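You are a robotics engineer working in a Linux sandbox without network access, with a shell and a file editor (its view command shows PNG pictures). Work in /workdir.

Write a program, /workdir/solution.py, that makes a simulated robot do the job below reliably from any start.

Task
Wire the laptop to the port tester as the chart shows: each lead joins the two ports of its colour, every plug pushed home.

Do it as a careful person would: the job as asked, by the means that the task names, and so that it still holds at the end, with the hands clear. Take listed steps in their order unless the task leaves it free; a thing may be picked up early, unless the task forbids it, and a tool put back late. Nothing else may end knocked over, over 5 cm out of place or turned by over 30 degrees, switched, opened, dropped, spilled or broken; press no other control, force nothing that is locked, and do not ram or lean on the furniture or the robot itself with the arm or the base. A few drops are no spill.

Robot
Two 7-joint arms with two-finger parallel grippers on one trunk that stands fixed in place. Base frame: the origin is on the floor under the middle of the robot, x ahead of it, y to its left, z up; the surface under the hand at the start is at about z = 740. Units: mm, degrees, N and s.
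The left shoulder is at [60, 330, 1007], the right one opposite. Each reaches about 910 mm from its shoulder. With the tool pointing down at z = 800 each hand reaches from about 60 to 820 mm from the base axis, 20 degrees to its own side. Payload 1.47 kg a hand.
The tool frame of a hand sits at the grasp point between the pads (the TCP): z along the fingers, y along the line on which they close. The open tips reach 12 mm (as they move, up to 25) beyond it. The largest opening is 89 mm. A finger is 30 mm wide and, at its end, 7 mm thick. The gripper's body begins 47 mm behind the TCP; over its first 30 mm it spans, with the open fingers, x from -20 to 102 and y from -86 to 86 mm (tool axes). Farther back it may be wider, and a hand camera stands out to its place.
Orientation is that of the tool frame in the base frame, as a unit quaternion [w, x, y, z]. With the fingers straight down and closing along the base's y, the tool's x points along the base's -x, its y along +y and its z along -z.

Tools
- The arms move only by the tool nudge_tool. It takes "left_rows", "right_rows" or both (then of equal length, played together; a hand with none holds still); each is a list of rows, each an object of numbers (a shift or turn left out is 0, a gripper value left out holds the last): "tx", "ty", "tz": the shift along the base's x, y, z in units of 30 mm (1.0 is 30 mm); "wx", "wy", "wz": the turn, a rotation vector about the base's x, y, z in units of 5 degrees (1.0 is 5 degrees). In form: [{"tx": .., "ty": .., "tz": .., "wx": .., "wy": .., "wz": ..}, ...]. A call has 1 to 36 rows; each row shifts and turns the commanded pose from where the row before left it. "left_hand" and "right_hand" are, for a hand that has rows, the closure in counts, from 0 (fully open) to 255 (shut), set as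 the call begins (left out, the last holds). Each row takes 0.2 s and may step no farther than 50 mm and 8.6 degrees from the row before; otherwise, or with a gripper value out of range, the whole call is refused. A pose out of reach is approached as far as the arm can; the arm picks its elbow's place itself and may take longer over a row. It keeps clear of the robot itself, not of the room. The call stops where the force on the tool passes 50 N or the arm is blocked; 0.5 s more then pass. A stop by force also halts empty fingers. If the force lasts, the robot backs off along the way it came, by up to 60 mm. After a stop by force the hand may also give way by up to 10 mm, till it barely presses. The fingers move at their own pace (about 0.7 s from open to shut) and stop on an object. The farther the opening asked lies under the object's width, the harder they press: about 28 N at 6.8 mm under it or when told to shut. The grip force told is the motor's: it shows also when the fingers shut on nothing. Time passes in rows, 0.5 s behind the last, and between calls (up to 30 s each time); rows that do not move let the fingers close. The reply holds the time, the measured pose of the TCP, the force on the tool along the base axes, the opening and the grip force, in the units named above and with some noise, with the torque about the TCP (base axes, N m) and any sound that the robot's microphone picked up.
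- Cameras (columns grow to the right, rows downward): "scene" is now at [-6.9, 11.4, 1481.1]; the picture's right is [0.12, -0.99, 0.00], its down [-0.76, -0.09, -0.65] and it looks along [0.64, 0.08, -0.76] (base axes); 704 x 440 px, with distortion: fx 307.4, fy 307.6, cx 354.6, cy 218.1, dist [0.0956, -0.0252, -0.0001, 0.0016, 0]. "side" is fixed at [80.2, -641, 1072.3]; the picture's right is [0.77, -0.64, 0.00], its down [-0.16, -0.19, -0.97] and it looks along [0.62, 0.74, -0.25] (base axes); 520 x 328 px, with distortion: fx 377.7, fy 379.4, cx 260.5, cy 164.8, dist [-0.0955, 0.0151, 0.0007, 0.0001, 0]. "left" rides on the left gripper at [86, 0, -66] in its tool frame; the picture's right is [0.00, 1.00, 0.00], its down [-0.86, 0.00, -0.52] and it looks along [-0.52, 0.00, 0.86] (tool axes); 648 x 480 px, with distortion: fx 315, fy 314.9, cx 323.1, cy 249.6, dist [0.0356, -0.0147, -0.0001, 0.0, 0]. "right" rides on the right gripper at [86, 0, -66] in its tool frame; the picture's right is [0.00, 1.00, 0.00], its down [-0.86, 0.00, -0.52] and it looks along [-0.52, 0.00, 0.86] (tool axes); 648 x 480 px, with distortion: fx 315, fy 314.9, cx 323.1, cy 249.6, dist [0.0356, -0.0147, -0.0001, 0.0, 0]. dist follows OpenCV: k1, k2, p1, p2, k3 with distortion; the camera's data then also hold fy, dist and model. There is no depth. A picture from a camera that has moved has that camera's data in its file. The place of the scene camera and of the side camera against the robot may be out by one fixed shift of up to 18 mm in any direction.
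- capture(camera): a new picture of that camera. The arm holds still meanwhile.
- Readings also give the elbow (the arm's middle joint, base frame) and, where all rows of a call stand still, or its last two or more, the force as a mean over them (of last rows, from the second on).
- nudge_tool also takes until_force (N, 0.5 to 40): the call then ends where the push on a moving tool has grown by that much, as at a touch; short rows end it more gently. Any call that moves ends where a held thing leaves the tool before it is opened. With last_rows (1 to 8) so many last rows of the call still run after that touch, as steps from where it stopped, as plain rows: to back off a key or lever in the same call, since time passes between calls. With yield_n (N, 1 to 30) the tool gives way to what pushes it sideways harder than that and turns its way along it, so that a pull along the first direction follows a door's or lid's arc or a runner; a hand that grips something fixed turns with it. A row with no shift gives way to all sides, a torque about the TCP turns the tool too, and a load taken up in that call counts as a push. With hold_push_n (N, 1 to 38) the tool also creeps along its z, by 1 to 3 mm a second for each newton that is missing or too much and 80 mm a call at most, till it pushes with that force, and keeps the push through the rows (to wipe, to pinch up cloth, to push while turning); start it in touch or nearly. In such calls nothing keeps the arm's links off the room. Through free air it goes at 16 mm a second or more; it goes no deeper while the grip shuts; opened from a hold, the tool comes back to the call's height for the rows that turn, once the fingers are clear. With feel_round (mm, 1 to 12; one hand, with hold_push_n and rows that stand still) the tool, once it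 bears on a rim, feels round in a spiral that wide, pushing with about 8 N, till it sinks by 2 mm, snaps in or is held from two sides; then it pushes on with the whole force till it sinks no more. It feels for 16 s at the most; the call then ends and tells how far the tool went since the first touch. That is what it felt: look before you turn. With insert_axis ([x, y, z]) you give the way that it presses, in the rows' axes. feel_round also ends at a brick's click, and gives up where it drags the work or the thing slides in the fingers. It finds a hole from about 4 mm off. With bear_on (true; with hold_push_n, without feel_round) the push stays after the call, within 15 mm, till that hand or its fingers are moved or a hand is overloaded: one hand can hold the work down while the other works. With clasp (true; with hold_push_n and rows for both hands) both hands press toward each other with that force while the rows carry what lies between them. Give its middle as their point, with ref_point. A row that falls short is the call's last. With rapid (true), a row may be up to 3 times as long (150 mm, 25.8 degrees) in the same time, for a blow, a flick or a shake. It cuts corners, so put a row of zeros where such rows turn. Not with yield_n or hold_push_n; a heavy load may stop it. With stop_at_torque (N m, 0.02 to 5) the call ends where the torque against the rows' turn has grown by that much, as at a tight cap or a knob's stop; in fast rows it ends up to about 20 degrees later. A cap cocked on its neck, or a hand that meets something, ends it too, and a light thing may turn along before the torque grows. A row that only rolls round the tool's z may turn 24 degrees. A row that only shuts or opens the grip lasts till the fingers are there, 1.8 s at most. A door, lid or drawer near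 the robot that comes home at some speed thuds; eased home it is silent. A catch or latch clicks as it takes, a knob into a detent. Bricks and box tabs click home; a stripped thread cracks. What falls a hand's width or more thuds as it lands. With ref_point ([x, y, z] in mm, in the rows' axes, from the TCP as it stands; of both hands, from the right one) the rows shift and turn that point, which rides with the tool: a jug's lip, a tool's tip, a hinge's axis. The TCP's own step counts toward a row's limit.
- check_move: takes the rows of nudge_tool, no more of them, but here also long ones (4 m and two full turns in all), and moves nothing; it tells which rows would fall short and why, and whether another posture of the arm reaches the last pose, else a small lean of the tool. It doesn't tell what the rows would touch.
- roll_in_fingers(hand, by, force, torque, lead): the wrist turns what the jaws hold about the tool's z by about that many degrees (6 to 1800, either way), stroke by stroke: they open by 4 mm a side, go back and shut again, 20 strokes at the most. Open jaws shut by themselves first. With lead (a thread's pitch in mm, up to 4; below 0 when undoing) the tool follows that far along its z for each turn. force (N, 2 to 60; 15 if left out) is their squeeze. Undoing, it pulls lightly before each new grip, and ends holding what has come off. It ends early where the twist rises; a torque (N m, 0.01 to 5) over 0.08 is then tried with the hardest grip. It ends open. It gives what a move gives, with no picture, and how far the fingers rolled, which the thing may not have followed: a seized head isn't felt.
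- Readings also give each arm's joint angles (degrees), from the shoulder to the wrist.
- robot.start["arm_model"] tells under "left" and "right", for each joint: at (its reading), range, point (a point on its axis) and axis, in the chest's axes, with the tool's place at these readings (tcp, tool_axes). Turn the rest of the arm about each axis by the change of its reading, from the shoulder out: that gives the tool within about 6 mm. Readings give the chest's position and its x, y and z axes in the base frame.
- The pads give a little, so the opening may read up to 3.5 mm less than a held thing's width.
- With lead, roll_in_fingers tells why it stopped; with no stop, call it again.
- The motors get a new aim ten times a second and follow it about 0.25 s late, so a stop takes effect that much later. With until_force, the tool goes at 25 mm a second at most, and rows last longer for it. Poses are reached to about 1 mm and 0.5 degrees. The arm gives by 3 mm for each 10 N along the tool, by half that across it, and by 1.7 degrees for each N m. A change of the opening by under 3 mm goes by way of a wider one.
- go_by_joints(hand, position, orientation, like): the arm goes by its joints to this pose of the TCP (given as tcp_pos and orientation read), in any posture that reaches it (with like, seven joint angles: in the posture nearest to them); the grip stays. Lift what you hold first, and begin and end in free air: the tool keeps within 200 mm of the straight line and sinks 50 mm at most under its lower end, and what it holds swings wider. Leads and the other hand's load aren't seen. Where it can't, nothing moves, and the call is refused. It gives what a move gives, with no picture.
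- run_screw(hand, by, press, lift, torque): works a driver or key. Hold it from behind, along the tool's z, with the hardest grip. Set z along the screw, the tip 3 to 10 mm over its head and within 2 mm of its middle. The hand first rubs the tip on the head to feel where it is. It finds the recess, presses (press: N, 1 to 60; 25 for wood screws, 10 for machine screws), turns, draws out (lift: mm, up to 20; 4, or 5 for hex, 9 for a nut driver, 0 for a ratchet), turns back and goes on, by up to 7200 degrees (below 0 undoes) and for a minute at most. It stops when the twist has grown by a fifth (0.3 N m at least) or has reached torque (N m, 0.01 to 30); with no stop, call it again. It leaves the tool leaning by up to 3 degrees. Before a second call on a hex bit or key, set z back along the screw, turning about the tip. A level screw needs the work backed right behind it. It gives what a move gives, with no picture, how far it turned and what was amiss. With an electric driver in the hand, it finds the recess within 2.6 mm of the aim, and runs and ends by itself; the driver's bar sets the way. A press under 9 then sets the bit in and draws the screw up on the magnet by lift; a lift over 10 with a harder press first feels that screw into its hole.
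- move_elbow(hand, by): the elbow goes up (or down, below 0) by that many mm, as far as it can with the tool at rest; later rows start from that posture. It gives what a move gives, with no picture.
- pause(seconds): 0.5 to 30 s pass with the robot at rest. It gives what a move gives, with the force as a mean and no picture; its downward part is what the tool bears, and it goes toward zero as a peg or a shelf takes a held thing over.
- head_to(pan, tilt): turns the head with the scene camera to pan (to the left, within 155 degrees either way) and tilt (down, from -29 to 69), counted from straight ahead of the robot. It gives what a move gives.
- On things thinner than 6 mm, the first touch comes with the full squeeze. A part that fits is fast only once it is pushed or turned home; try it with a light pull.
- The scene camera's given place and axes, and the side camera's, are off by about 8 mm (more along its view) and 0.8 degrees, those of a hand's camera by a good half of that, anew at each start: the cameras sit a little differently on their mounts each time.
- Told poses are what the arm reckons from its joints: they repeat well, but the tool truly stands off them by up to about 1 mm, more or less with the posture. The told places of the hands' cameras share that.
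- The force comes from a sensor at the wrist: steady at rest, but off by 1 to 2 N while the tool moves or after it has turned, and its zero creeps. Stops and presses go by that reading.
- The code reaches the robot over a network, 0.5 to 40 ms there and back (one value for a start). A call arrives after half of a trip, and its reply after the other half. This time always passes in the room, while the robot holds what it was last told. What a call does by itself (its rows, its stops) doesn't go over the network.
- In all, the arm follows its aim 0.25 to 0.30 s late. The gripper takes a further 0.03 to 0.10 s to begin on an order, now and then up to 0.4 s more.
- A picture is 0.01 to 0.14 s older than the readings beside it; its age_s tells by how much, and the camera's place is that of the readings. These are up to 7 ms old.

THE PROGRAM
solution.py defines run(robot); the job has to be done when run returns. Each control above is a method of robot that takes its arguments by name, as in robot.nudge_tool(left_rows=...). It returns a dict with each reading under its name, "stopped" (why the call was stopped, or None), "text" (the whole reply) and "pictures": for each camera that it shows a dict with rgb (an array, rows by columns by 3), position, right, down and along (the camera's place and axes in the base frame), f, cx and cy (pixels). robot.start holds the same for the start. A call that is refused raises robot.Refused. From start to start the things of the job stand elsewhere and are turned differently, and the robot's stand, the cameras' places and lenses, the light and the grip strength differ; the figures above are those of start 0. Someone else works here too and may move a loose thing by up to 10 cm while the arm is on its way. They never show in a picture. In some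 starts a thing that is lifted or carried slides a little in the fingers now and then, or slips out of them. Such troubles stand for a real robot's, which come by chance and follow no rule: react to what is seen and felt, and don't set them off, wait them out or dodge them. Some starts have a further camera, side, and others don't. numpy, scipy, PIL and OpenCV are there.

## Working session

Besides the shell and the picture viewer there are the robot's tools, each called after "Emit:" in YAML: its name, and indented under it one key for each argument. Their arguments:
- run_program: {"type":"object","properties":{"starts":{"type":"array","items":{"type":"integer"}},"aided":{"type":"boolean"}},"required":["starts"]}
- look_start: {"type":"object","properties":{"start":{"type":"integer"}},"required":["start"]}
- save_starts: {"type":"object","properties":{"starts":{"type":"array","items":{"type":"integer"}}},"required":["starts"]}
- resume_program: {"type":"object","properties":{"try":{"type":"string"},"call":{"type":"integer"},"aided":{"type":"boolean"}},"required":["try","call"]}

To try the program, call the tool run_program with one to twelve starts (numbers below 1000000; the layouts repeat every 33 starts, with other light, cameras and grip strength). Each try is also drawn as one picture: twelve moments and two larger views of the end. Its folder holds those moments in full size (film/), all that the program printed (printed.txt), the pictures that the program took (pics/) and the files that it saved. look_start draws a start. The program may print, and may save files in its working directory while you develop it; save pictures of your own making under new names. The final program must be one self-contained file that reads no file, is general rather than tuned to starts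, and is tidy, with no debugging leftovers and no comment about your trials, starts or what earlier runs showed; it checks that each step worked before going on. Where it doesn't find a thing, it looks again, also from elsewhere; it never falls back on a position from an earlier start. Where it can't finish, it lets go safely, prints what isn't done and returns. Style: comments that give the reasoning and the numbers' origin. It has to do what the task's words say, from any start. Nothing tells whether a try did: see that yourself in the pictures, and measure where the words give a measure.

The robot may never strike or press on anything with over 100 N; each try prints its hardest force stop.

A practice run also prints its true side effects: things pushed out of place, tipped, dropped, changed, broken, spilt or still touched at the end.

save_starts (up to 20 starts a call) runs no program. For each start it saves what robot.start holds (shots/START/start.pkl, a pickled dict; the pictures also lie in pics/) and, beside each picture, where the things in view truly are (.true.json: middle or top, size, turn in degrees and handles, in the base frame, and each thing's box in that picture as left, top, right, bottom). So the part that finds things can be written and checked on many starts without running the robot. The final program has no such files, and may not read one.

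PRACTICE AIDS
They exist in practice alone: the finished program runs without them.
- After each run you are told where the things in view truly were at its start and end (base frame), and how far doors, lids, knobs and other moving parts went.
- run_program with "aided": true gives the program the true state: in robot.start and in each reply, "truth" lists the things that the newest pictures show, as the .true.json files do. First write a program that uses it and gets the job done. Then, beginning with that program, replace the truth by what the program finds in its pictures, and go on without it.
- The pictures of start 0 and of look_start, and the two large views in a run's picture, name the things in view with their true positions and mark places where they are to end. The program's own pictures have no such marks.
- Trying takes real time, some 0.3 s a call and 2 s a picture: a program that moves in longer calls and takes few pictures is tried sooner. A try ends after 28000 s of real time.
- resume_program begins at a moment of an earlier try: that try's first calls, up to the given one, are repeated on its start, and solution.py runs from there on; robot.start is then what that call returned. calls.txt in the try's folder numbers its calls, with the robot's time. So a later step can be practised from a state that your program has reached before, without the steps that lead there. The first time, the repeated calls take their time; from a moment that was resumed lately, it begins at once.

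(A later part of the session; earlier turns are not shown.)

View /workdir/view/a.png

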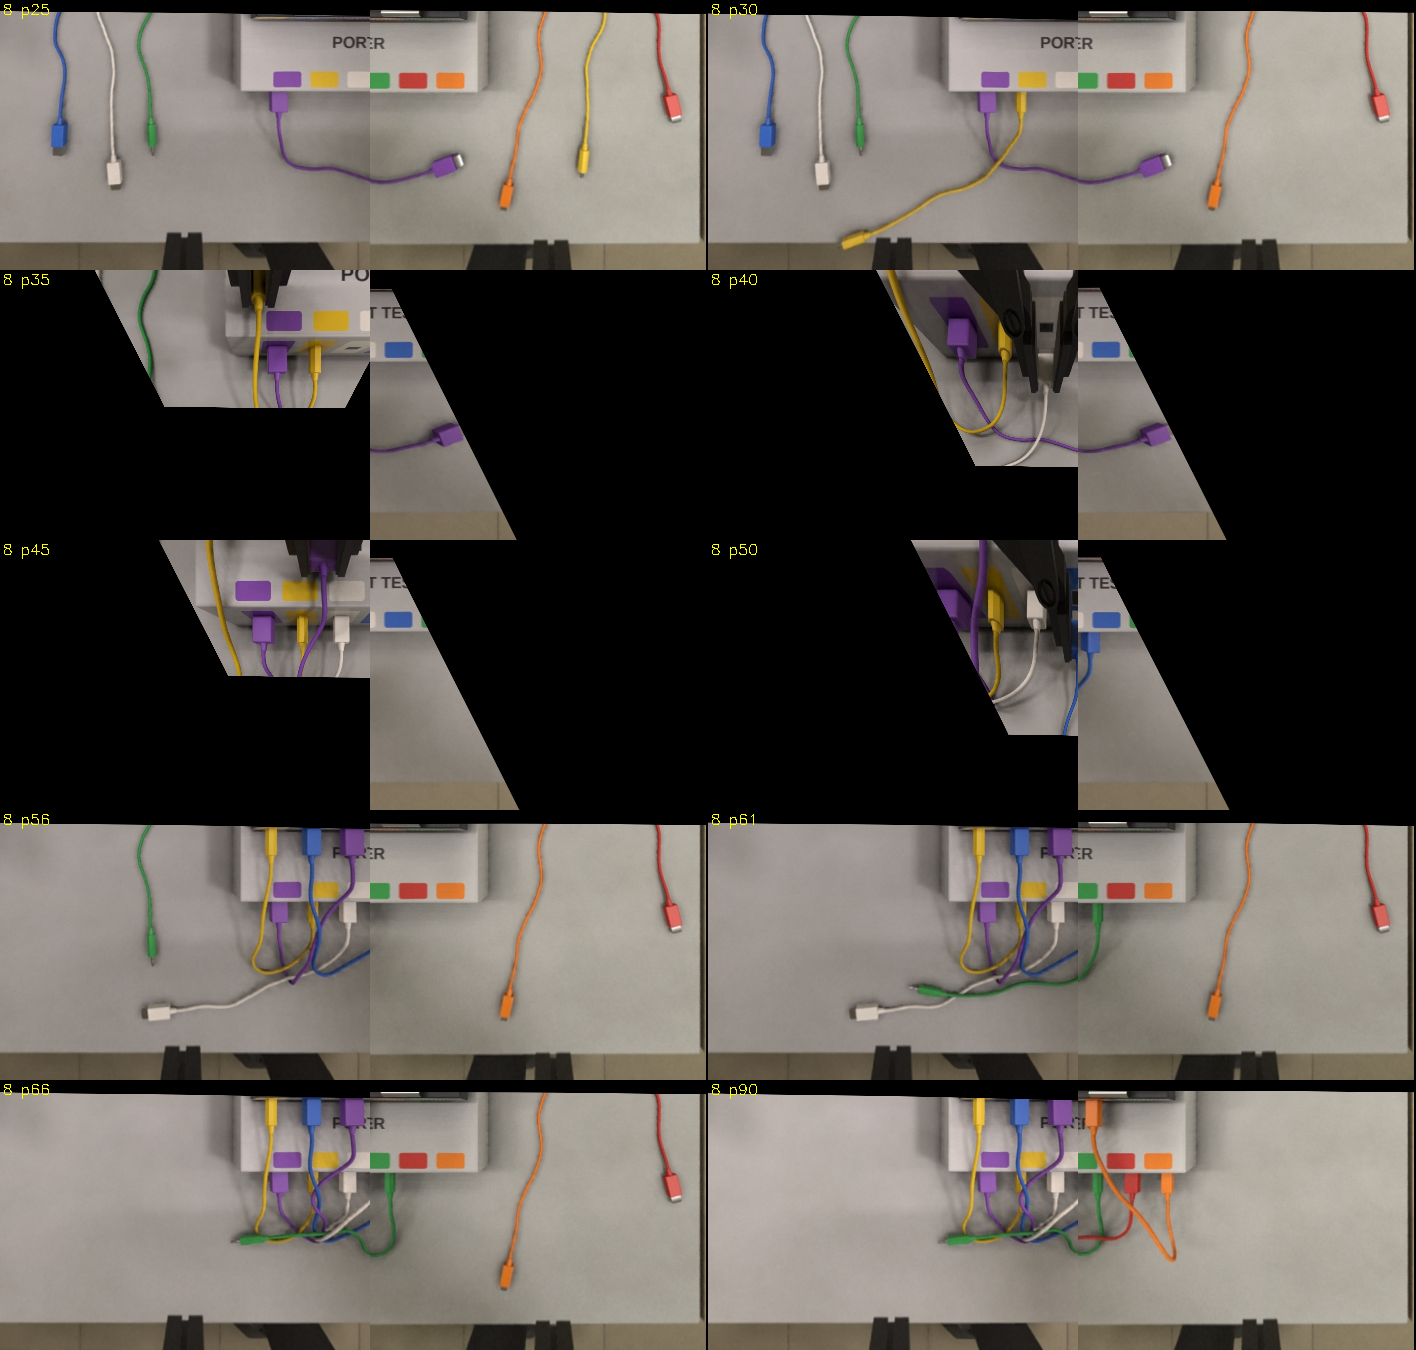

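```bash
cd /workdir && ls && wc -l src/*.py && cat src/a_head.py src/b_view.py src/c_rig.py
```

```text
dev
pics
runs
shots
solution.py
src
start0
view
   88 src/a_head.py
   90 src/b_view.py
  124 src/c_rig.py
  164 src/d_plug.py
  154 src/e_arm.py
  152 src/f_table.py
  311 src/g_job.py
   28 src/z_debug.py
 1111 total
"""Wire the laptop to the port tester: seven leads, each between the two ports of its colour.

Units: mm, degrees, N. A heading is a direction on the table, counted from the base's x to its y.
"""
from collections import namedtuple

import cv2
import numpy as np
from scipy.ndimage import gaussian_filter1d, map_coordinates
from scipy.optimize import least_squares
from scipy.spatial.transform import Rotation

# ----------------------------------------------------------------------------------------------
# The parts. Sizes are measured in hand-camera pictures, hue and saturation after white balance.
# ----------------------------------------------------------------------------------------------

Kind = namedtuple("Kind", "hue sat length width height tip round")
KINDS = {
    "purple": Kind(272, 0.50, 28.0, 20.0, 11.0, 9.0, False),  # HDMI
    "yellow": Kind(48, 0.78, 28.0, 12.0, 12.0, 10.0, True),   # power barrel
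    "white": Kind(None, 0.0, 28.0, 16.0, 10.0, 9.0, False),   # USB-A
    "blue": Kind(221, 0.65, 28.0, 15.0, 13.0, 13.0, False),   # network
    "green": Kind(133, 0.58, 28.0, 10.5, 10.5, 12.0, True),   # audio jack
    "red": Kind(3, 0.72, 28.0, 16.0, 10.0, 9.0, False),       # USB-A
    "orange": Kind(24, 0.75, 28.0, 13.0, 8.0, 7.0, False),    # USB-C
}
RELIEF = 8.0     # the cone between a plug's body and its cable
CABLE = 260.0    # between the two cones

# The ports from left to right, as the chart shows them.
ROWS = {
    "tester": ("purple", "yellow", "white", "blue", "green", "red", "orange"),
    "laptop": ("yellow", "blue", "purple", "red", "white", "orange", "green"),
}
# The rig's frame: origin on the table under the tester's middle port, x into the ports, z up.
PITCH = 42.0
ROW_MIDDLE = {"tester": (0.0, 0.0, 26.0), "laptop": (80.0, 21.0, 66.0)}
TESTER_BOX = ((0.0, 300.0), (-155.0, 176.0), (0.0, 50.4))
LAPTOP_BOX = ((80.0, 300.0), (-144.0, 166.0), (50.4, 92.0))
STRIP = 215.0    # from the table's front edge to the tester

TABLE_Z = 740.0                          # from the robot's description; refined by touch
CAMERA_AT = np.array([86.0, 0.0, -66.0])  # the hand camera in the tool frame, as described
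CAMERA_AXES = np.array([[0.0, 1.0, 0.0], [-0.8559, 0.0, -0.5172], [-0.5172, 0.0, 0.8559]])
FINGER_REACH = 25.3                      # tips beyond the TCP at openings of 8 to 30 mm
FINGER_HALF = 15.0                       # half a finger's width
UP = np.array([0.0, 0.0, 1.0])


def turn(axis, degrees):
    return Rotation.from_euler(axis, degrees, degrees=True).as_matrix()


def toward(heading):
    angle = np.radians(heading)
    return np.stack([np.cos(angle), np.sin(angle), 0.0 * angle], -1)


def heading_of(vector):
    return np.degrees(np.arctan2(vector[..., 1], vector[..., 0]))


def wrap(degrees):
    return (degrees + 180.0) % 360.0 - 180.0


def tool_axes(heading, lean=0.0):
    """Fingers down, the camera behind them looking along heading; lean swings the tips ahead."""
    return turn("z", heading) @ turn("y", -lean) @ np.diag([-1.0, 1.0, -1.0])


def corners(box):
    return np.array([(x, y, z) for x in box[0] for y in box[1] for z in box[2]], float)


def sample(image, uv):
    """A one-channel image at fractional (column, row) places."""
    return map_coordinates(image, [uv[..., 1], uv[..., 0]], order=1, mode="nearest")


def peak(values, index):
    """The place of the maximum near index, to a fraction of a step (by a parabola)."""
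    if not 0 < index < len(values) - 1:
        return float(index)
    a, b, c = values[index - 1:index + 2]
    return index + float(np.clip(0.5 * (a - c) / min(a - 2 * b + c, -1e-9), -1, 1))


# ----------------------------------------------------------------------------------------------
# Pictures
# ----------------------------------------------------------------------------------------------

class View:
    """A hand camera's picture with its geometry, tied to the TCP as the arm reads it."""

    def __init__(self, picture, tcp, opening, mount, cast):
        self.picture = picture
        self.rgb = picture["rgb"].astype(np.float32) / np.float32(cast)
        self.focal = np.array([picture["f"], picture.get("fy", picture["f"])], float)
        self.middle = np.array([picture["cx"], picture["cy"]], float)
        self.dist = np.array(picture.get("dist", np.zeros(5)), float)
        self.told_axes = np.array([picture["right"], picture["down"], picture["along"]], float)
        self.tcp, self.tool_axes = tcp, self.told_axes.T @ CAMERA_AXES
        self.told_place = tcp + self.tool_axes @ CAMERA_AT
        self.remount(mount)
        self.free = np.ones(self.rgb.shape[:2], np.uint8)
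        self._mask_fingers(opening)
        self.hsv = cv2.split(cv2.cvtColor(cv2.GaussianBlur(self.rgb, (0, 0), 0.6), cv2.COLOR_RGB2HSV))
        self._likeness = {}

    def remount(self, mount):
        """Correct the told camera pose by a shift and a turn, both in the camera's own axes."""
        self.place = self.told_place + mount[:3] @ self.told_axes
        self.axes = Rotation.from_rotvec(mount[3:], degrees=True).as_matrix().T @ self.told_axes

    def _mask_fingers(self, opening):
        """A finger is 7 mm thick at its tip and widens in steps toward the linkage."""
        reach = np.interp(opening, (30, 54, 89), (FINGER_REACH, 22.2, 12.3))
        for side in (-1, 1):
            for thick, back in ((8, 0), (15, 18), (36, 42)):
                box = ((-16, 16), (side * opening / 2, side * (opening / 2 + thick)), (-47, reach - back + 1))
                self.fill(self.free, self.tcp + corners(box) @ self.tool_axes.T, 0)

    def project(self, points):
        seen = (np.asarray(points, float) - self.place) @ self.axes.T
        depth = np.maximum(seen[..., 2], 1.0)
        x, y = seen[..., 0] / depth, seen[..., 1] / depth
        k1, k2, p1, p2, k3 = self.dist
        r2 = np.minimum(x * x + y * y, 2.6)  # the lens model folds back beyond the picture's corners
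        radial = 1 + r2 * (k1 + r2 * (k2 + r2 * k3))
        bent = np.stack([x * radial + 2 * p1 * x * y + p2 * (r2 + 2 * x * x),
                         y * radial + 2 * p2 * x * y + p1 * (r2 + 2 * y * y)], -1)
        return np.clip(bent * self.focal + self.middle, -5000, 5000)

    def fill(self, mask, points, value):
        """Paint the outline of a convex body into mask."""
        cv2.fillConvexPoly(mask, cv2.convexHull(np.round(self.project(points)).astype(np.int32)), value)

    def shows(self, uv, mask=None):
        """Which places lie in the picture and are not behind a finger."""
        mask = self.free if mask is None else mask
        return map_coordinates(mask, [uv[..., 1], uv[..., 0]], order=0, mode="constant") > 0

    def likeness(self, colour):
        """For each pixel, how much it looks like a lead of that colour: 0 to about 1."""
        if colour not in self._likeness:
            hue, sat, value = self.hsv
            kind = KINDS[colour]
            if kind.hue is None:
                # White is 1.2 to 1.5 times as bright as the grey table around it.
                grey = value * (1 - sat / 2)
                small = cv2.resize(np.clip(grey, 0, 255), None, fx=0.25, fy=0.25, interpolation=cv2.INTER_AREA)
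                plain = cv2.resize(((sat < 0.15) & (grey > 60) & (self.free > 0)).astype(np.float32),
                                   small.shape[::-1], interpolation=cv2.INTER_AREA) > 0.95
                small = cv2.inpaint(small.astype(np.uint8), (~plain).astype(np.uint8), 3, cv2.INPAINT_TELEA)
                table = cv2.resize(cv2.medianBlur(small, 27).astype(np.float32), grey.shape[::-1])
                span = np.clip(0.7 * (255 - table), 12, np.maximum(0.33 * table, 12))
                like = np.clip((grey - table) / span, 0, 1.2) * np.clip((0.27 - sat) / 0.1, 0, 1)
            else:
                # Red, orange and yellow are only 21 to 24 degrees of hue apart; the others have room.
                room = 11.0 if kind.hue < 60 else 26.0
                like = (np.clip((room - np.abs(wrap(hue - kind.hue))) / (0.3 * room), 0, 1)
                        * np.clip(sat / kind.sat, 0, 1.2) * np.clip((value * sat - 8) / 12, 0, 1))
            self._likeness[colour] = like.astype(np.float32)
        return self._likeness[colour]


def colour_cast(view, y_middle):
    """The tint that a camera gives the grey table, taken from the strip before the rig."""
    x, y = np.meshgrid(np.arange(420.0, 600.0, 6.0), y_middle + np.arange(-300.0, 300.0, 6.0))
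    uv = view.project(np.stack([x, y, np.full_like(x, TABLE_Z)], -1))
    uv = uv[view.shows(uv)].astype(int)
    if len(uv) < 100:
        return np.ones(3)
    colours = view.picture["rgb"][uv[:, 1], uv[:, 0]] + 1.0
    return np.median(colours / colours.mean(1, keepdims=True), 0)


# ----------------------------------------------------------------------------------------------
# The rig: the tester with the laptop clamped on top. Its coloured patches also calibrate the cameras.
# ----------------------------------------------------------------------------------------------

Patch = namedtuple("Patch", "colour middle upright width height")
PATCHES = (
    [Patch(c, np.add(ROW_MIDDLE["tester"], (0, PITCH * (3 - i), 0)), True, 31.9, 32.0)
     for i, c in enumerate(ROWS["tester"])]
    + [Patch(c, np.add(ROW_MIDDLE["laptop"], (0, PITCH * (3 - i), 0)), True, 29.8, 23.5)
       for i, c in enumerate(ROWS["laptop"])]
    # The labels on the tester's top are printed a little closer together than the ports.
    + [Patch(c, np.array([13.55, 0.15 + 41.23 * (3 - i), 50.4]), False, 31.1, 17.6)
       for i, c in enumerate(ROWS["tester"])]
)


class Rig:
    def __init__(self, x, y, z, heading):
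        self.origin = np.array([x, y, z], float)
        self.heading = float(heading)
        self.axes = turn("z", heading)

    def at(self, points):
        return self.origin + np.asarray(points, float) @ self.axes.T

    def local(self, points):
        return (np.asarray(points, float) - self.origin) @ self.axes

    def port(self, row, colour):
        return self.at(np.add(ROW_MIDDLE[row], (0, PITCH * (3 - ROWS[row].index(colour)), 0)))


def search_rig(view, xs, ys, headings):
    """The rig pose among those given that puts most patches on their colour, and their number."""
    x, y, heading = (a.ravel() for a in np.meshgrid(xs, ys, headings))
    cos, sin = np.cos(np.radians(heading)), np.sin(np.radians(heading))
    score = np.zeros(len(x))
    for patch in PATCHES:
        if patch.colour != "white":
            px, py, pz = patch.middle
            uv = view.project(np.stack([x + cos * px - sin * py, y + sin * px + cos * py,
                                        np.full(len(x), TABLE_Z + pz)], -1))
            strong = cv2.GaussianBlur((view.likeness(patch.colour) > 0.6).astype(np.float32), (0, 0), 2.5)
            score += sample(strong, uv) * view.shows(uv)
    best = score.argmax()
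    return Rig(x[best], y[best], TABLE_Z, heading[best]), score[best]


def patch_axes(rig, patch):
    """Across the patch, along its height and out of it."""
    x, y, z = rig.axes.T
    return (y, z, -x) if patch.upright else (y, x, z)


def common_shift(view, rig, reach=24):
    """The shift in pixels that lays the expected patches best on their colours."""
    shifts = np.stack(np.meshgrid(*[np.arange(-reach, reach + 1.0)] * 2), -1).reshape(-1, 1, 2)
    score = -0.001 * np.linalg.norm(shifts[:, 0], axis=1)
    for patch in PATCHES:
        if patch.colour != "white":
            across, along, _ = patch_axes(rig, patch)
            spots = [a * patch.width * across + b * patch.height * along
                     for a in (-0.45, -0.3, 0.3, 0.45) for b in (-0.45, -0.3, 0.3, 0.45)]
            uv = view.project(rig.at(patch.middle) + spots) + shifts
            score += (sample(view.likeness(patch.colour), uv) * view.shows(uv)).mean(1)
    return shifts[score.argmax(), 0]


def measure_patches(view, rig, shift=(0.0, 0.0)):
    """(place on the rig, pixel) for each patch whose four edges show where they should."""
    found = []
    step, margin = 0.25, 4.0
    for patch in PATCHES:
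        across, along, out = patch_axes(rig, patch)
        middle = rig.at(patch.middle)
        if (view.place - middle) @ out < 0.35 * np.linalg.norm(view.place - middle):
            continue
        a = np.arange(-patch.width / 2 - margin, patch.width / 2 + margin, step)
        b = np.arange(-patch.height / 2 - margin, patch.height / 2 + margin, step)
        uv = view.project(middle + a[None, :, None] * across + b[:, None, None] * along) + shift
        if not view.shows(uv[::4, ::4]).all():
            continue
        flat = cv2.remap(view.rgb, uv.astype(np.float32), None, cv2.INTER_CUBIC)
        offsets = []
        for profile, places, size in ((flat[abs(b) < 0.35 * patch.height].mean(0), a, patch.width),
                                      (flat[:, abs(a) < 0.35 * patch.width].mean(1), b, patch.height)):
            slope = np.linalg.norm(gaussian_filter1d(profile, 1.5, axis=0, order=1), axis=1)
            low, high = (places[0] + step * peak(slope, np.argmax(slope * (abs(places - end) < margin - 0.5)))
                         for end in (-size / 2, size / 2))
            if abs(high - low - size) < 1.1:
                offsets.append((low + high) / 2)
        if len(offsets) == 2:
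            found.append((patch.middle, view.project(middle + offsets[0] * across + offsets[1] * along) + shift))
    return found


def calibrate(views, rig):
    """Fit the camera's seat on the hand and the rig's pose to views taken from several sides.

    Gives the mount, the rig and the share of the measured patches that agree with them.
    """
    state = np.r_[np.zeros(6), rig.origin, rig.heading]
    table = rig.origin[2]
    spread = np.array([5.0, 5.0, 5.0, 0.6, 0.6, 0.6])  # how far a hand camera is said to sit off

    def misfit(state):
        errors = [0.3 * state[:6] / spread, [10 * (state[8] - table)]]
        for view, found in zip(views, seen):
            view.remount(state[:6])
            if found:
                places, pixels = map(np.array, zip(*found))
                errors.append((view.project(Rig(*state[6:]).at(places)) - pixels).ravel())
        return np.concatenate(errors)

    for rough in (True, True, False, False):
        rig = Rig(*state[6:])
        seen = [measure_patches(view, rig, common_shift(view, rig) if rough else (0.0, 0.0)) for view in views]
        state = least_squares(misfit, state, loss="soft_l1" if rough else "cauchy", f_scale=0.5).x
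        errors = misfit(state)[7:].reshape(-1, 2)
    good = np.linalg.norm(errors, axis=1) < 1.0
    note("calib", [len(f) for f in seen], np.median(abs(errors)), state)
    return state[:6], Rig(*state[6:]), good.sum() / max(len(good), 25)
```

```bash
cd /workdir && cat src/d_plug.py src/e_arm.py
```

```text
# ----------------------------------------------------------------------------------------------
# Finding and measuring plugs
# ----------------------------------------------------------------------------------------------

class Plug:
    """A plug's pose: the middle of its body, the heading of its tip, the tip's rise, its roll."""

    def __init__(self, colour, pose, quality=0.0):
        self.colour, self.kind = colour, KINDS[colour]
        self.pose = np.array(pose, float)
        self.middle = self.pose[:3]
        self.heading, self.rise, self.roll = self.pose[3:]
        self.axes = Rotation.from_euler("ZYX", (self.heading, -self.rise, self.roll), degrees=True).as_matrix()
        self.quality = quality

    def at(self, points):
        return self.middle + np.asarray(points, float) @ self.axes.T

    def along(self, distances):
        return self.middle + np.multiply.outer(distances, self.axes[:, 0])

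    @property
    def tip(self):
        return self.along(self.kind.length / 2 + self.kind.tip)

    def outline(self):
        """The corners, in its own frame, of what shows in its colour.

        Of a white plug only the top is brighter than the table. A round one is an eight-sided prism.
        """
        kind = self.kind
        if kind.round:
            section = [toward(22.5 + 45 * i)[:2] * kind.width / 2 / np.cos(np.pi / 8) for i in range(8)]
        else:
            levels = (1,) if kind.hue is None else (-1, 1)
            section = [(y * kind.width / 2, z * kind.height / 2) for y in (-1, 1) for z in levels]
        return np.array([(x * kind.length / 2, y, z) for x in (-1, 1) for y, z in section])


class Plan:
    """A map of a level plane, one cell a millimetre: rows go along x and columns along y."""

    def __init__(self, x_range, y_range):
        self.corner = np.array([x_range[0], y_range[0]], float)
        self.x, self.y = np.meshgrid(np.arange(*x_range), np.arange(*y_range), indexing="ij")

    def pixels(self, view, z):
        return view.project(np.stack([self.x, self.y, np.full(self.x.shape, z)], -1)).astype(np.float32)

    def read(self, layer, points):
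        cells = np.asarray(points, float)[..., :2] - self.corner
        return map_coordinates(layer, cells.reshape(-1, 2).T, order=1).reshape(cells.shape[:-1])[()]


def flatten(image, pixels):
    return cv2.remap(image, pixels, None, cv2.INTER_LINEAR)


def disc(diameter):
    return cv2.getStructuringElement(cv2.MORPH_ELLIPSE, (int(diameter) | 1,) * 2)


def plug_template(kind, heading, reach=36):
    """Weights for a plan: colour on the body and on the cone behind it, none beside or before it."""
    x, y = np.mgrid[-reach:reach + 1, -reach:reach + 1]
    cos, sin, _ = toward(heading)
    ahead, aside = x * cos + y * sin, np.abs(y * cos - x * sin)
    half_length, half_width = kind.length / 2, kind.width / 2
    body = (abs(ahead) < half_length) & (aside < half_width)
    cone = (-ahead > half_length + 3) & (-ahead < half_length + 16) & (aside < 2)
    ring = (abs(ahead) < half_length + 12) & (aside < half_width + 7)
    ring &= ((abs(ahead) > half_length + 3) | (aside > half_width + 2)) & ((ahead > 0) | (aside > 5))
    nose = ring & (ahead > 0) & (aside < 3)
    return (body / body.sum() + 0.2 * (cone / cone.sum() - nose / nose.sum()) - ring / ring.sum()).astype(np.float32)


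def spot_plugs(view, colour, plan, floor, usable):
    """Rough poses of what may be plugs of that colour lying at the height floor."""
    kind = KINDS[colour]
    z = floor + kind.height / 2
    pixels = plan.pixels(view, floor + kind.height if kind.hue is None else z)
    like = np.minimum(flatten(view.likeness(colour) * usable, pixels), 1.0)
    # Blurring by a third of the body's width keeps a plug and thins a cable out; what is still
    # there after a far wider blur is a cloth, a tray or a mat.
    bulk = cv2.GaussianBlur(like, (0, 0), 0.33 * kind.width) * (cv2.blur(like, (61, 61)) < 0.33)
    found, reach = [], 56
    padded = np.pad(like, reach)
    templates = {heading: plug_template(kind, heading) for heading in range(0, 360, 6)}
    while bulk.max() > 0.42 and len(found) < 8:
        row, column = np.unravel_index(bulk.argmax(), bulk.shape)
        window = padded[row:row + 2 * reach + 1, column:column + 2 * reach + 1]
        scores = {heading: cv2.matchTemplate(window, template, cv2.TM_CCORR) for heading, template in templates.items()}
        heading = max(scores, key=lambda h: scores[h].max())
        best = scores[heading]
        cell = np.add((row, column), np.unravel_index(best.argmax(), best.shape)) - len(best) // 2
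        found.append(Plug(colour, (*(plan.corner + cell), z, heading, 0, 0), best.max()))
        cv2.line(bulk, (int(column), int(row)), (int(cell[1]), int(cell[0])), 0, 36)
    return sorted((plug for plug in found if plug.quality > 0.55), key=lambda plug: -plug.quality)


def trace_outline(view, plug, reach):
    """Follow the plug's expected outline and look within reach pixels for where its colour ends.

    Gives the outline's points in the plug's frame, their outward normals in the picture, the edge
    found for each and how much the likeness drops there.
    """
    model = plug.outline()
    uv = view.project(plug.at(model))
    hull = cv2.convexHull(uv.astype(np.float32), returnPoints=False).ravel()
    points, normals = [np.zeros((0, 3))], [np.zeros((0, 2))]
    for i, j in zip(hull, np.roll(hull, -1)):
        side = uv[j] - uv[i]
        count = int(np.linalg.norm(side) / 2.0)
        if count:
            normal = np.array([side[1], -side[0]]) / np.linalg.norm(side)
            # The ends are left out, since the corners are rounded.
            share = 0.1 + 0.8 * (np.arange(count) + 0.5) / count
            points.append(model[i] + share[:, None] * (model[j] - model[i]))
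            normals.append(np.tile(normal * np.sign(normal @ (uv[i] - uv.mean(0))), (count, 1)))
    points, normals = np.concatenate(points), np.concatenate(normals)
    uv = view.project(plug.at(points))
    # Where the cone and the cable cross the outline there is no edge.
    tail = view.project(plug.along(-plug.kind.length / 2 - np.arange(0.0, 2 * RELIEF)))
    scale = view.focal[0] / max((plug.middle - view.place) @ view.axes[2], 1.0)
    clear = (np.linalg.norm(uv[:, None] - tail, axis=2).min(1) > 3.8 * scale) & view.shows(uv)
    points, normals, uv = points[clear], normals[clear], uv[clear]

    offsets = np.arange(-reach - 2.0, reach + 2.01, 0.5)
    profiles = sample(view.likeness(plug.colour), uv[:, None] + offsets[:, None] * normals[:, None])
    slopes = -gaussian_filter1d(profiles, 1.0, axis=1, order=1)
    best = np.argmax(slopes * np.exp(-0.5 * (offsets / reach) ** 2) * (abs(offsets) <= reach), axis=1)
    places = offsets[0] + 0.5 * np.array([peak(slope, i) for slope, i in zip(slopes, best)])
    rows = np.arange(len(best))
    drop = profiles[rows, np.maximum(best - 4, 0)] - profiles[rows, np.minimum(best + 4, len(offsets) - 1)]
    return points, normals, uv + places[:, None] * normals, drop


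def fit_plug(views, plug, freedom, reaches=(7.0, 4.0, 2.5)):
    """Lay the plug's outline on the edges in the views. freedom: how far each number may be off.

    The result's quality is the share of the outline that lies within a pixel of a clear edge.
    """
    prior, freedom = plug.pose, np.maximum(freedom, 1e-3)
    state = np.zeros(7)  # the pose's change in units of freedom, and how much blur swells the outline

    def misfit(state):
        moved = Plug(plug.colour, prior + state[:6] * freedom)
        return [((view.project(moved.at(points)) - edges) * normals).sum(1) + 0.3 * state[6]
                for view, (points, normals, edges, _) in zip(views, traces)]

    def cost(state):
        errors = np.concatenate(misfit(state))
        # Stray edges count less and less; neighbouring points share their errors, hence the 0.7.
        return np.r_[0.7 * weights * np.sign(errors) * np.sqrt(np.log1p((errors / 0.6) ** 2)), state]

    for reach in reaches:
        traces = [trace_outline(view, plug, reach) for view in views]
        weights = np.clip((np.concatenate([trace[3] for trace in traces]) - 0.15) / 0.25, 0, 1)
        state = least_squares(cost, state, xtol=1e-3, ftol=1e-3, max_nfev=15).x
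        plug = Plug(plug.colour, prior + state[:6] * freedom)
    plug.quality = float(np.sum(weights * (abs(np.concatenate(misfit(state))) < 1.0)) / max(len(weights), 10))
    return plug


# ----------------------------------------------------------------------------------------------
# Moving
# ----------------------------------------------------------------------------------------------

class Arm:
    """One arm with its camera. Rows are relative, so it keeps track of the commanded pose."""

    def __init__(self, body, name):
        self.body, self.name = body, name
        self.side = 1.0 if name == "left" else -1.0
        start = body.robot.start
        self.shoulder = np.add(start["arm_model"][name]["point"][0], start["chest position"])
        self.mount, self.cast, self.rig = np.zeros(6), np.ones(3), None
        self.aim, self.aim_axes = self.place, self.axes

    def read(self, what):
        return self.body.reading[f"{self.name}_{what}"]

    @property
    def place(self):
        return np.array(self.read("tcp_pos"), float)

    @property
    def axes(self):
        return Rotation.from_quat(np.roll(self.read("orientation"), -1)).as_matrix()

    @property
    def opening(self):
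        return self.read("grip_width")

    @property
    def heading(self):
        return self.wound(heading_of(self.aim_axes[:, 1]) - 90.0, self.aim, self.read("joint angles")[6])

    def wound(self, heading, place, wrist=0.0):
        """heading plus the whole turns that bring the last joint nearest to the angle wrist.

        That joint is at 0 when the hand heads for its own shoulder. Headings counted this way can
        be blended straight: the joint then never has to pass its stops at 175 degrees.
        """
        middle = heading_of(place - self.shoulder) + self.side * (180.0 + wrist)
        return middle + wrap(heading - middle)

    def slack(self, place):
        """How far from stretched the arm is with the fingers down at place (links from arm_model)."""
        offset = np.asarray(place, float) - self.shoulder
        return 648.0 - np.hypot(np.hypot(offset[..., 0], offset[..., 1]) - 76.0, offset[..., 2] + 247.0)

    def within(self, place, margin=10.0):
        """place, drawn toward the shoulder as far as needed to be in reach."""
        inward = -toward(heading_of(place - self.shoulder))
        return next(place + d * inward for d in np.arange(0.0, 900.0, 4.0) if self.slack(place + d * inward) > margin)

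    def bearable(self, heading, place, limit=150.0):
        """The wound heading, cut to what the last joint can do without the elbow swinging out."""
        middle = heading_of(place - self.shoulder) + self.side * 180.0
        return np.clip(heading, middle - limit, middle + limit)

    def wrist_limit(self, place):
        """Near the last joint's stop the robot swings the elbow out. That is harmless while the upper
        arm leans ahead; where it stands upright, the swing runs on into the shoulder's stop."""
        upright = np.interp(place[2] - self.shoulder[2], (-237, -171, -107, -17, 93), (350, 402, 445, 480, 492))
        return np.interp(np.linalg.norm((place - self.shoulder)[:2]) - upright, (10, 60), (150, 200))

    def route(self, stops, step=40.0, ramp=2):
        """Poses, one a row, through stops of (place, heading[, lean]), easing in and out over ramp rows."""
        lean = np.degrees(np.arcsin(-self.aim_axes[2, 0]))
        knots = np.array([(*self.aim, self.heading, lean)]
                         + [(*s[0], self.bearable(s[1], s[0], self.wrist_limit(s[0])), s[2] if len(s) > 2 else 0.0) for s in stops])
        legs = np.diff(knots, axis=0)
        rows = np.maximum(np.linalg.norm(legs[:, :3], axis=1) / step, np.linalg.norm(legs[:, 3:], axis=1) / 7.8)
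        marks = np.r_[0.0, np.cumsum(rows + 1e-6)]
        pace = np.zeros(0)
        while pace.sum() < marks[-1]:
            index = np.arange(len(pace) + 1)
            pace = np.minimum((np.minimum(index, index[::-1]) + 0.7) / ramp, 1.0)
        along = marks[-1] * np.cumsum(pace) / pace.sum()
        poses = np.stack([np.interp(along, marks, column) for column in knots.T], 1)
        return [(pose[:3], tool_axes(pose[3], pose[4])) for pose in poses]

    def go(self, *stops, step=40.0, ramp=2, **options):
        return self.body.play({self: self.route(stops, step, ramp)}, **options)

    def shift(self, by, step=40.0, **options):
        """Move straight, in even rows, without turning."""
        count = max(1, int(np.ceil(np.linalg.norm(by) / step)))
        poses = [(self.aim + np.multiply(by, i / count), self.aim_axes) for i in range(1, count + 1)]
        return self.body.play({self: poses}, **options)

    def grip(self, opening):
        return self.shift(np.zeros(3), opening=opening, rest=1)

    def unwind(self, place, heading):
        """Go to a pose in the plain posture: elbow up, last joint on the near side of its stops."""
        azimuth = heading_of(place - self.shoulder)
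        like = [-self.side * azimuth, 10.0, 0.0, 110.0, 0.0, 60.0, self.side * (heading - azimuth) - 180.0]
        orientation = np.roll(Rotation.from_matrix(tool_axes(heading)).as_quat(), 1)
        self.body.reading = self.body.robot.go_by_joints(
            hand=self.name, position=list(map(float, place)), orientation=list(map(float, orientation)),
            like=list(map(float, np.clip(like, -175, 175))))
        self.aim, self.aim_axes = self.place, self.axes
        note("unwind", self.name, self.place - place, self.read("joint angles"), self.body.reading["stopped"])

    def look(self):
        picture = self.body.robot.capture(camera=self.name)["pictures"][self.name]
        return keep(self, View(picture, self.place, self.opening, self.mount, self.cast))


class Body:
    """The robot with its newest readings."""

    def __init__(self, robot):
        self.robot, self.reading = robot, robot.start
        self.told = ""
        self.arms = [Arm(self, "left"), Arm(self, "right")]

    def play(self, routes, opening=None, rest=0, **options):
        """Run each arm's poses together; rest adds still rows. True if nothing stopped them."""
        count = max(map(len, routes.values())) + rest
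        self.told = ""
        for first in range(0, count, 36):
            call, paths = dict(options), {}
            for arm, poses in routes.items():
                path = paths[arm] = [(arm.aim, arm.aim_axes)]
                path += [poses[min(i, len(poses) - 1)] for i in range(first, min(first + 36, count))]
                call[f"{arm.name}_rows"] = [row_between(a, b) for a, b in zip(path, path[1:])]
                if opening is not None:
                    call[f"{arm.name}_hand"] = int(np.clip(round((88.9 - opening) * 255 / 88.9), 0, 255))
            self.reading = self.robot.nudge_tool(**call)
            self.told += self.reading["text"]
            stopped = bool(self.reading["stopped"])
            for arm, path in paths.items():
                arm.aim, arm.aim_axes = path[-1]
                off = Rotation.from_matrix(arm.axes @ arm.aim_axes.T).as_rotvec(degrees=True)
                trace(arm, off, options)
                astray = np.linalg.norm(arm.place - arm.aim) > 4.0 or np.linalg.norm(off) > 2.0
                stopped |= astray
                # A stop or a row out of reach moves the robot's own aim to where the tool is.
                # Otherwise the reading scatters round the aim, and only nudges our copy of it.
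                trust = 1.0 if self.reading["stopped"] or astray else 0.25
                arm.aim = arm.aim + trust * (arm.place - arm.aim)
                arm.aim_axes = Rotation.from_rotvec(trust * off, degrees=True).as_matrix() @ arm.aim_axes
            if stopped:
                return False
        return True


def row_between(a, b):
    shift = (b[0] - a[0]) / 30.0
    spin = Rotation.from_matrix(b[1] @ a[1].T).as_rotvec(degrees=True)
    spin *= min(1.0, 8.5 / max(np.linalg.norm(spin), 1e-9)) / 5.0
    return dict(zip(("tx", "ty", "tz", "wx", "wy", "wz"), map(float, (*shift, *spin))))
```

```bash
cd /workdir && cat src/f_table.py src/z_debug.py
```

```text
# ----------------------------------------------------------------------------------------------
# What lies on the table
# ----------------------------------------------------------------------------------------------

# Where the fingers can take a lead: on a plug's body or, with plug None, on its cable.
Hold = namedtuple("Hold", "colour place heading plug cost")


def seated(rig, row, colour):
    """A plug as it sits when it is home: its shoulder against the port's face."""
    middle = rig.port(row, colour) - rig.axes[:, 0] * KINDS[colour].length / 2
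    return Plug(colour, (*middle, rig.heading, 0, 0))


def anchor_of(rig, home, colour):
    """Where the cable leaves the plug that is home; None for a lead that is still loose."""
    for row in ROWS:
        if (row, colour) in home:
            return seated(rig, row, colour).along(-KINDS[colour].length / 2 - RELIEF)
    return None


def solid_boxes(rig, home):
    """The rig and the plugs in its ports, in the rig's frame."""
    ports = [rig.local(rig.port(row, colour)) for row, colour in home]
    return [TESTER_BOX, LAPTOP_BOX] + [((x - 33, x), (y - 13, y + 13), (z - 9, z + 9)) for x, y, z in ports]


def hand_fits(rig, home, place, heading, opening):
    """Whether the hand stays 3 mm clear of the rig with its fingertips down at place."""
    # Along the heading, half the width and the height over the tips of: tips, fingers, linkage, body, camera.
    parts = (((-15, 15), opening / 2 + 7, 0), ((-15, 15), opening / 2 + 15, 18), ((-20, 20), opening / 2 + 36, 42),
             ((-38, 38), 70, 72), ((-102, -38), 16, 72))
    points = np.array([(x, y, z - 3) for (back, front), half, z in parts
                       for x in np.linspace(back - 3, front + 3, 7) for y in np.linspace(-half - 3, half + 3, 9)])
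    x, y, z = rig.local(place + points @ turn("z", heading).T).T
    return not any(((xs[0] < x) & (x < xs[1]) & (ys[0] < y) & (y < ys[1]) & (z < zs[1])).any()
                   for xs, ys, zs in solid_boxes(rig, home))


def share(mask, size):
    """For each cell, how much of the square of that size round it is set."""
    return cv2.blur(np.float32(mask), (size, size))


class Table(Plan):
    """A map of a part of the table, filled in view by view."""

    def __init__(self, rig, home, x_range, y_range):
        super().__init__(np.round(x_range), np.round(y_range))
        self.rig, self.home, self.z = rig, home, rig.origin[2]
        self.places = np.stack([self.x, self.y, np.full(self.x.shape, self.z)], -1)
        self.inward = rig.local(self.places)[..., 0] + STRIP
        self.grey = np.zeros(self.x.shape, bool)
        self.colours = {colour: np.zeros(self.x.shape, bool) for colour in KINDS}
        self.range = np.full(self.x.shape, np.inf)
        self.plugs = []

    def add(self, view, colours):
        """Each cell is taken from the nearest camera that shows it; plugs are sought in every view."""
        usable = view.free.copy()
        for box in solid_boxes(self.rig, self.home):
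            view.fill(usable, self.rig.at(corners(box)), 0)
        pixels = self.pixels(view, self.z + 3)
        distance = np.linalg.norm(self.places - view.place, axis=2)
        nearer = (flatten(usable, pixels) > 0) & (distance < self.range) & (self.inward > 0)
        self.range[nearer] = distance[nearer]
        _, sat, value = (flatten(channel, pixels) for channel in view.hsv)
        plain = nearer & (sat < 0.17)
        if plain.any():
            self.grey[nearer] = (plain & (value > 0.45 * np.median(value[plain])))[nearer]
        for colour in KINDS:
            self.colours[colour][nearer] = flatten(view.likeness(colour), pixels)[nearer] > 0.45
        for colour in colours:
            for rough in spot_plugs(view, colour, self, self.z, usable):
                plug = fit_plug([view], rough, (5, 5, 0, 10, 0, 0))
                plug.quality = (plug.quality + min(rough.quality, 1.0)) / 2
                same = [p for p in self.plugs if p.colour == colour and np.linalg.norm(p.middle - plug.middle) < 25]
                if plug.quality > 0.65 and self.read(self.inward, plug.middle) > 4 and all(p.quality < plug.quality for p in same):
                    plug.crowding = self._crowding(view, plug, usable.copy())
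                    self.plugs = [p for p in self.plugs if p not in same] + [plug]

    @staticmethod
    def _crowding(view, plug, usable):
        """The share of the fingers' landing places, left and right of a plug, that leads take up."""
        kind = plug.kind
        view.fill(usable, plug.at(corners([(-size / 2 - 2, size / 2 + 2) for size in kind[2:5]])), 0)
        spots = [(x, side * (kind.width / 2 + y), 3 - kind.height / 2)
                 for x in range(-21, 14) for y in range(2, 13) for side in (-1, 1)]
        uv = view.project(plug.at(spots))
        taken = np.any([sample(view.likeness(colour), uv) > 0.5 for colour in KINDS], 0)
        return float(np.mean(taken & view.shows(uv, usable)))

    def lead(self, colour):
        """The cells of a lead: its colour on the grey table, without wide things such as cloth or tray."""
        cells = self.colours[colour] & (self.inward > 9)  # the table's edge glints white
        cells &= (share(share(cells, 41) > 0.62, 71) < 1e-4) & (share(self.grey, 41) > 0.3)
        # Specks such as metal tips are left out.
        _, labels, stats, _ = cv2.connectedComponentsWithStats(cv2.dilate(np.uint8(cells), disc(11)))
        return np.uint8(cells & (np.hypot(stats[:, 2], stats[:, 3]) > 55)[labels])

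    def room(self, colour):
        """For each cell, how far the nearest thing is that is neither bare table nor that lead."""
        others = np.any([self.lead(other) for other in KINDS if other != colour], 0)
        bare = cv2.morphologyEx(np.uint8(self.grey), cv2.MORPH_CLOSE, disc(5))
        free = (bare | cv2.dilate(self.lead(colour), disc(27))) & ~others
        return cv2.distanceTransform(free | (self.inward < 6), cv2.DIST_L2, 5)

    def crossings(self):
        """The pairs (upper, lower) of leads that cross: the upper one fills a short gap in the lower."""
        leads = {colour: self.lead(colour) for colour in KINDS}
        cover = {}
        for lower, cells in leads.items():
            bridged = np.zeros_like(cells)
            for heading in range(0, 180, 10):
                end = np.round(17 * toward(heading)[:2]).astype(int)
                line = cv2.line(np.zeros((35, 35), np.uint8), (17 - end).tolist(), (17 + end).tolist(), 1)
                bridged |= cv2.morphologyEx(cells, cv2.MORPH_CLOSE, line)
            cover.update({(upper, lower): int(np.sum(bridged & ~cells & leads[upper])) for upper in KINDS})
        note("cover", {k: v for k, v in cover.items() if v})
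        return {(upper, lower) for upper, lower in cover if cover[upper, lower] > cover[lower, upper] + 5}

    def plug_holds(self, colour):
        return [Hold(colour, np.r_[plug.along(-GRIP_BACK)[:2], self.z], plug.heading, plug,
                     400 * max(plug.crowding - 0.02, 0) + 300 * max(0.85 - plug.quality, 0))
                for plug in self.plugs if plug.colour == colour]

    def cable_holds(self, colour):
        """Straight, free stretches of the cable, heading for its nearer free end; cheapest near that end."""
        cells = self.lead(colour)
        points = self.places[cells > 0]
        room, holds = self.room(colour), []
        root = self.root(colour)
        span = CABLE / 2 if anchor_of(self.rig, self.home, colour) is None else CABLE
        for point in points[::12]:
            near = points[np.linalg.norm(points - point, axis=1) < 16]
            if len(near) > 40:
                spreads, directions = np.linalg.eigh(np.cov(near.T))
                place, along = near.mean(0), directions[:, 2]
                # A 4 mm cable through that circle has a variance of 85 along it and under 2 across.
                if spreads[2] > 50 and spreads[1] < 5 and self.read(room, place) > 12:
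                    cost = 0.1 * abs(span - 30 - np.linalg.norm(place - root)) + max(22 - self.read(room, place), 0)
                    holds.append(Hold(colour, place, heading_of(along * np.sign(along @ (place - root))), None, 25 + cost))
        return sorted(holds, key=lambda hold: hold.cost)

    def root(self, colour):
        """The place from which a lead's free end comes: its anchor, or the middle of a loose lead."""
        anchor = anchor_of(self.rig, self.home, colour)
        points = self.places[self.lead(colour) > 0]
        return points.mean(0) if anchor is None and len(points) else anchor



import pickle, time, os, traceback
np.set_printoptions(suppress=True, precision=2, linewidth=200)
_T0=time.time(); _N=[0]; _C=[0]; _L=open('log.txt','w'); _B=[None]
def _p(*a): print(*a,file=_L,flush=True)
def note(*a): _p('#',*[round(float(x),2) if isinstance(x,(float,np.floating)) else x for x in a])
def keep(arm,view):
    _N[0]+=1
    pickle.dump(dict(view.picture,rgb=cv2.imencode('.png',view.picture['rgb'])[1],mount=arm.mount,cast=arm.cast,opening=arm.opening,arm=arm.name,tcp=arm.place,rig=None if arm.rig is None else (*arm.rig.origin,arm.rig.heading),truth=_B[0]),open('p%03d.pkl'%_N[0],'wb'))
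    _p('  pic p%03d'%_N[0],arm.name)
    return view
def trace(arm,off,options):
    r=arm.body.reading
    _p('    >c%d t%.0f r%.0f'%(_C[0],r['clock'],time.time()-_T0),arm.name[0],arm.aim.round(1),'h%.0f'%arm.heading,'e',(arm.place-arm.aim).round(1),off.round(1),'F',arm.read('contact_force'),'w',arm.opening,np.round(arm.read('joint angles')).astype(int),r['text'].split('head pan')[1].partition('\n')[2].replace('\n',' | ').replace('the force on the tool changed by as much as was asked; the commanded pose now lies on the row\'s line, as far along as the tool got','touch')[:400])
class _Count:
    def __init__(s,r): s._r=r
    def __getattr__(s,k):
        v=getattr(s._r,k)
        if k in('start','Refused'): return v
        def f(**kw):
            _C[0]+=1; r=v(**kw)
            if k=='capture': _B[0]=r.get('truth')
            return r
        return f
_run=run
def run(robot):
    try: _run(_Count(robot))
    except Exception: _p(traceback.format_exc()); raise
```

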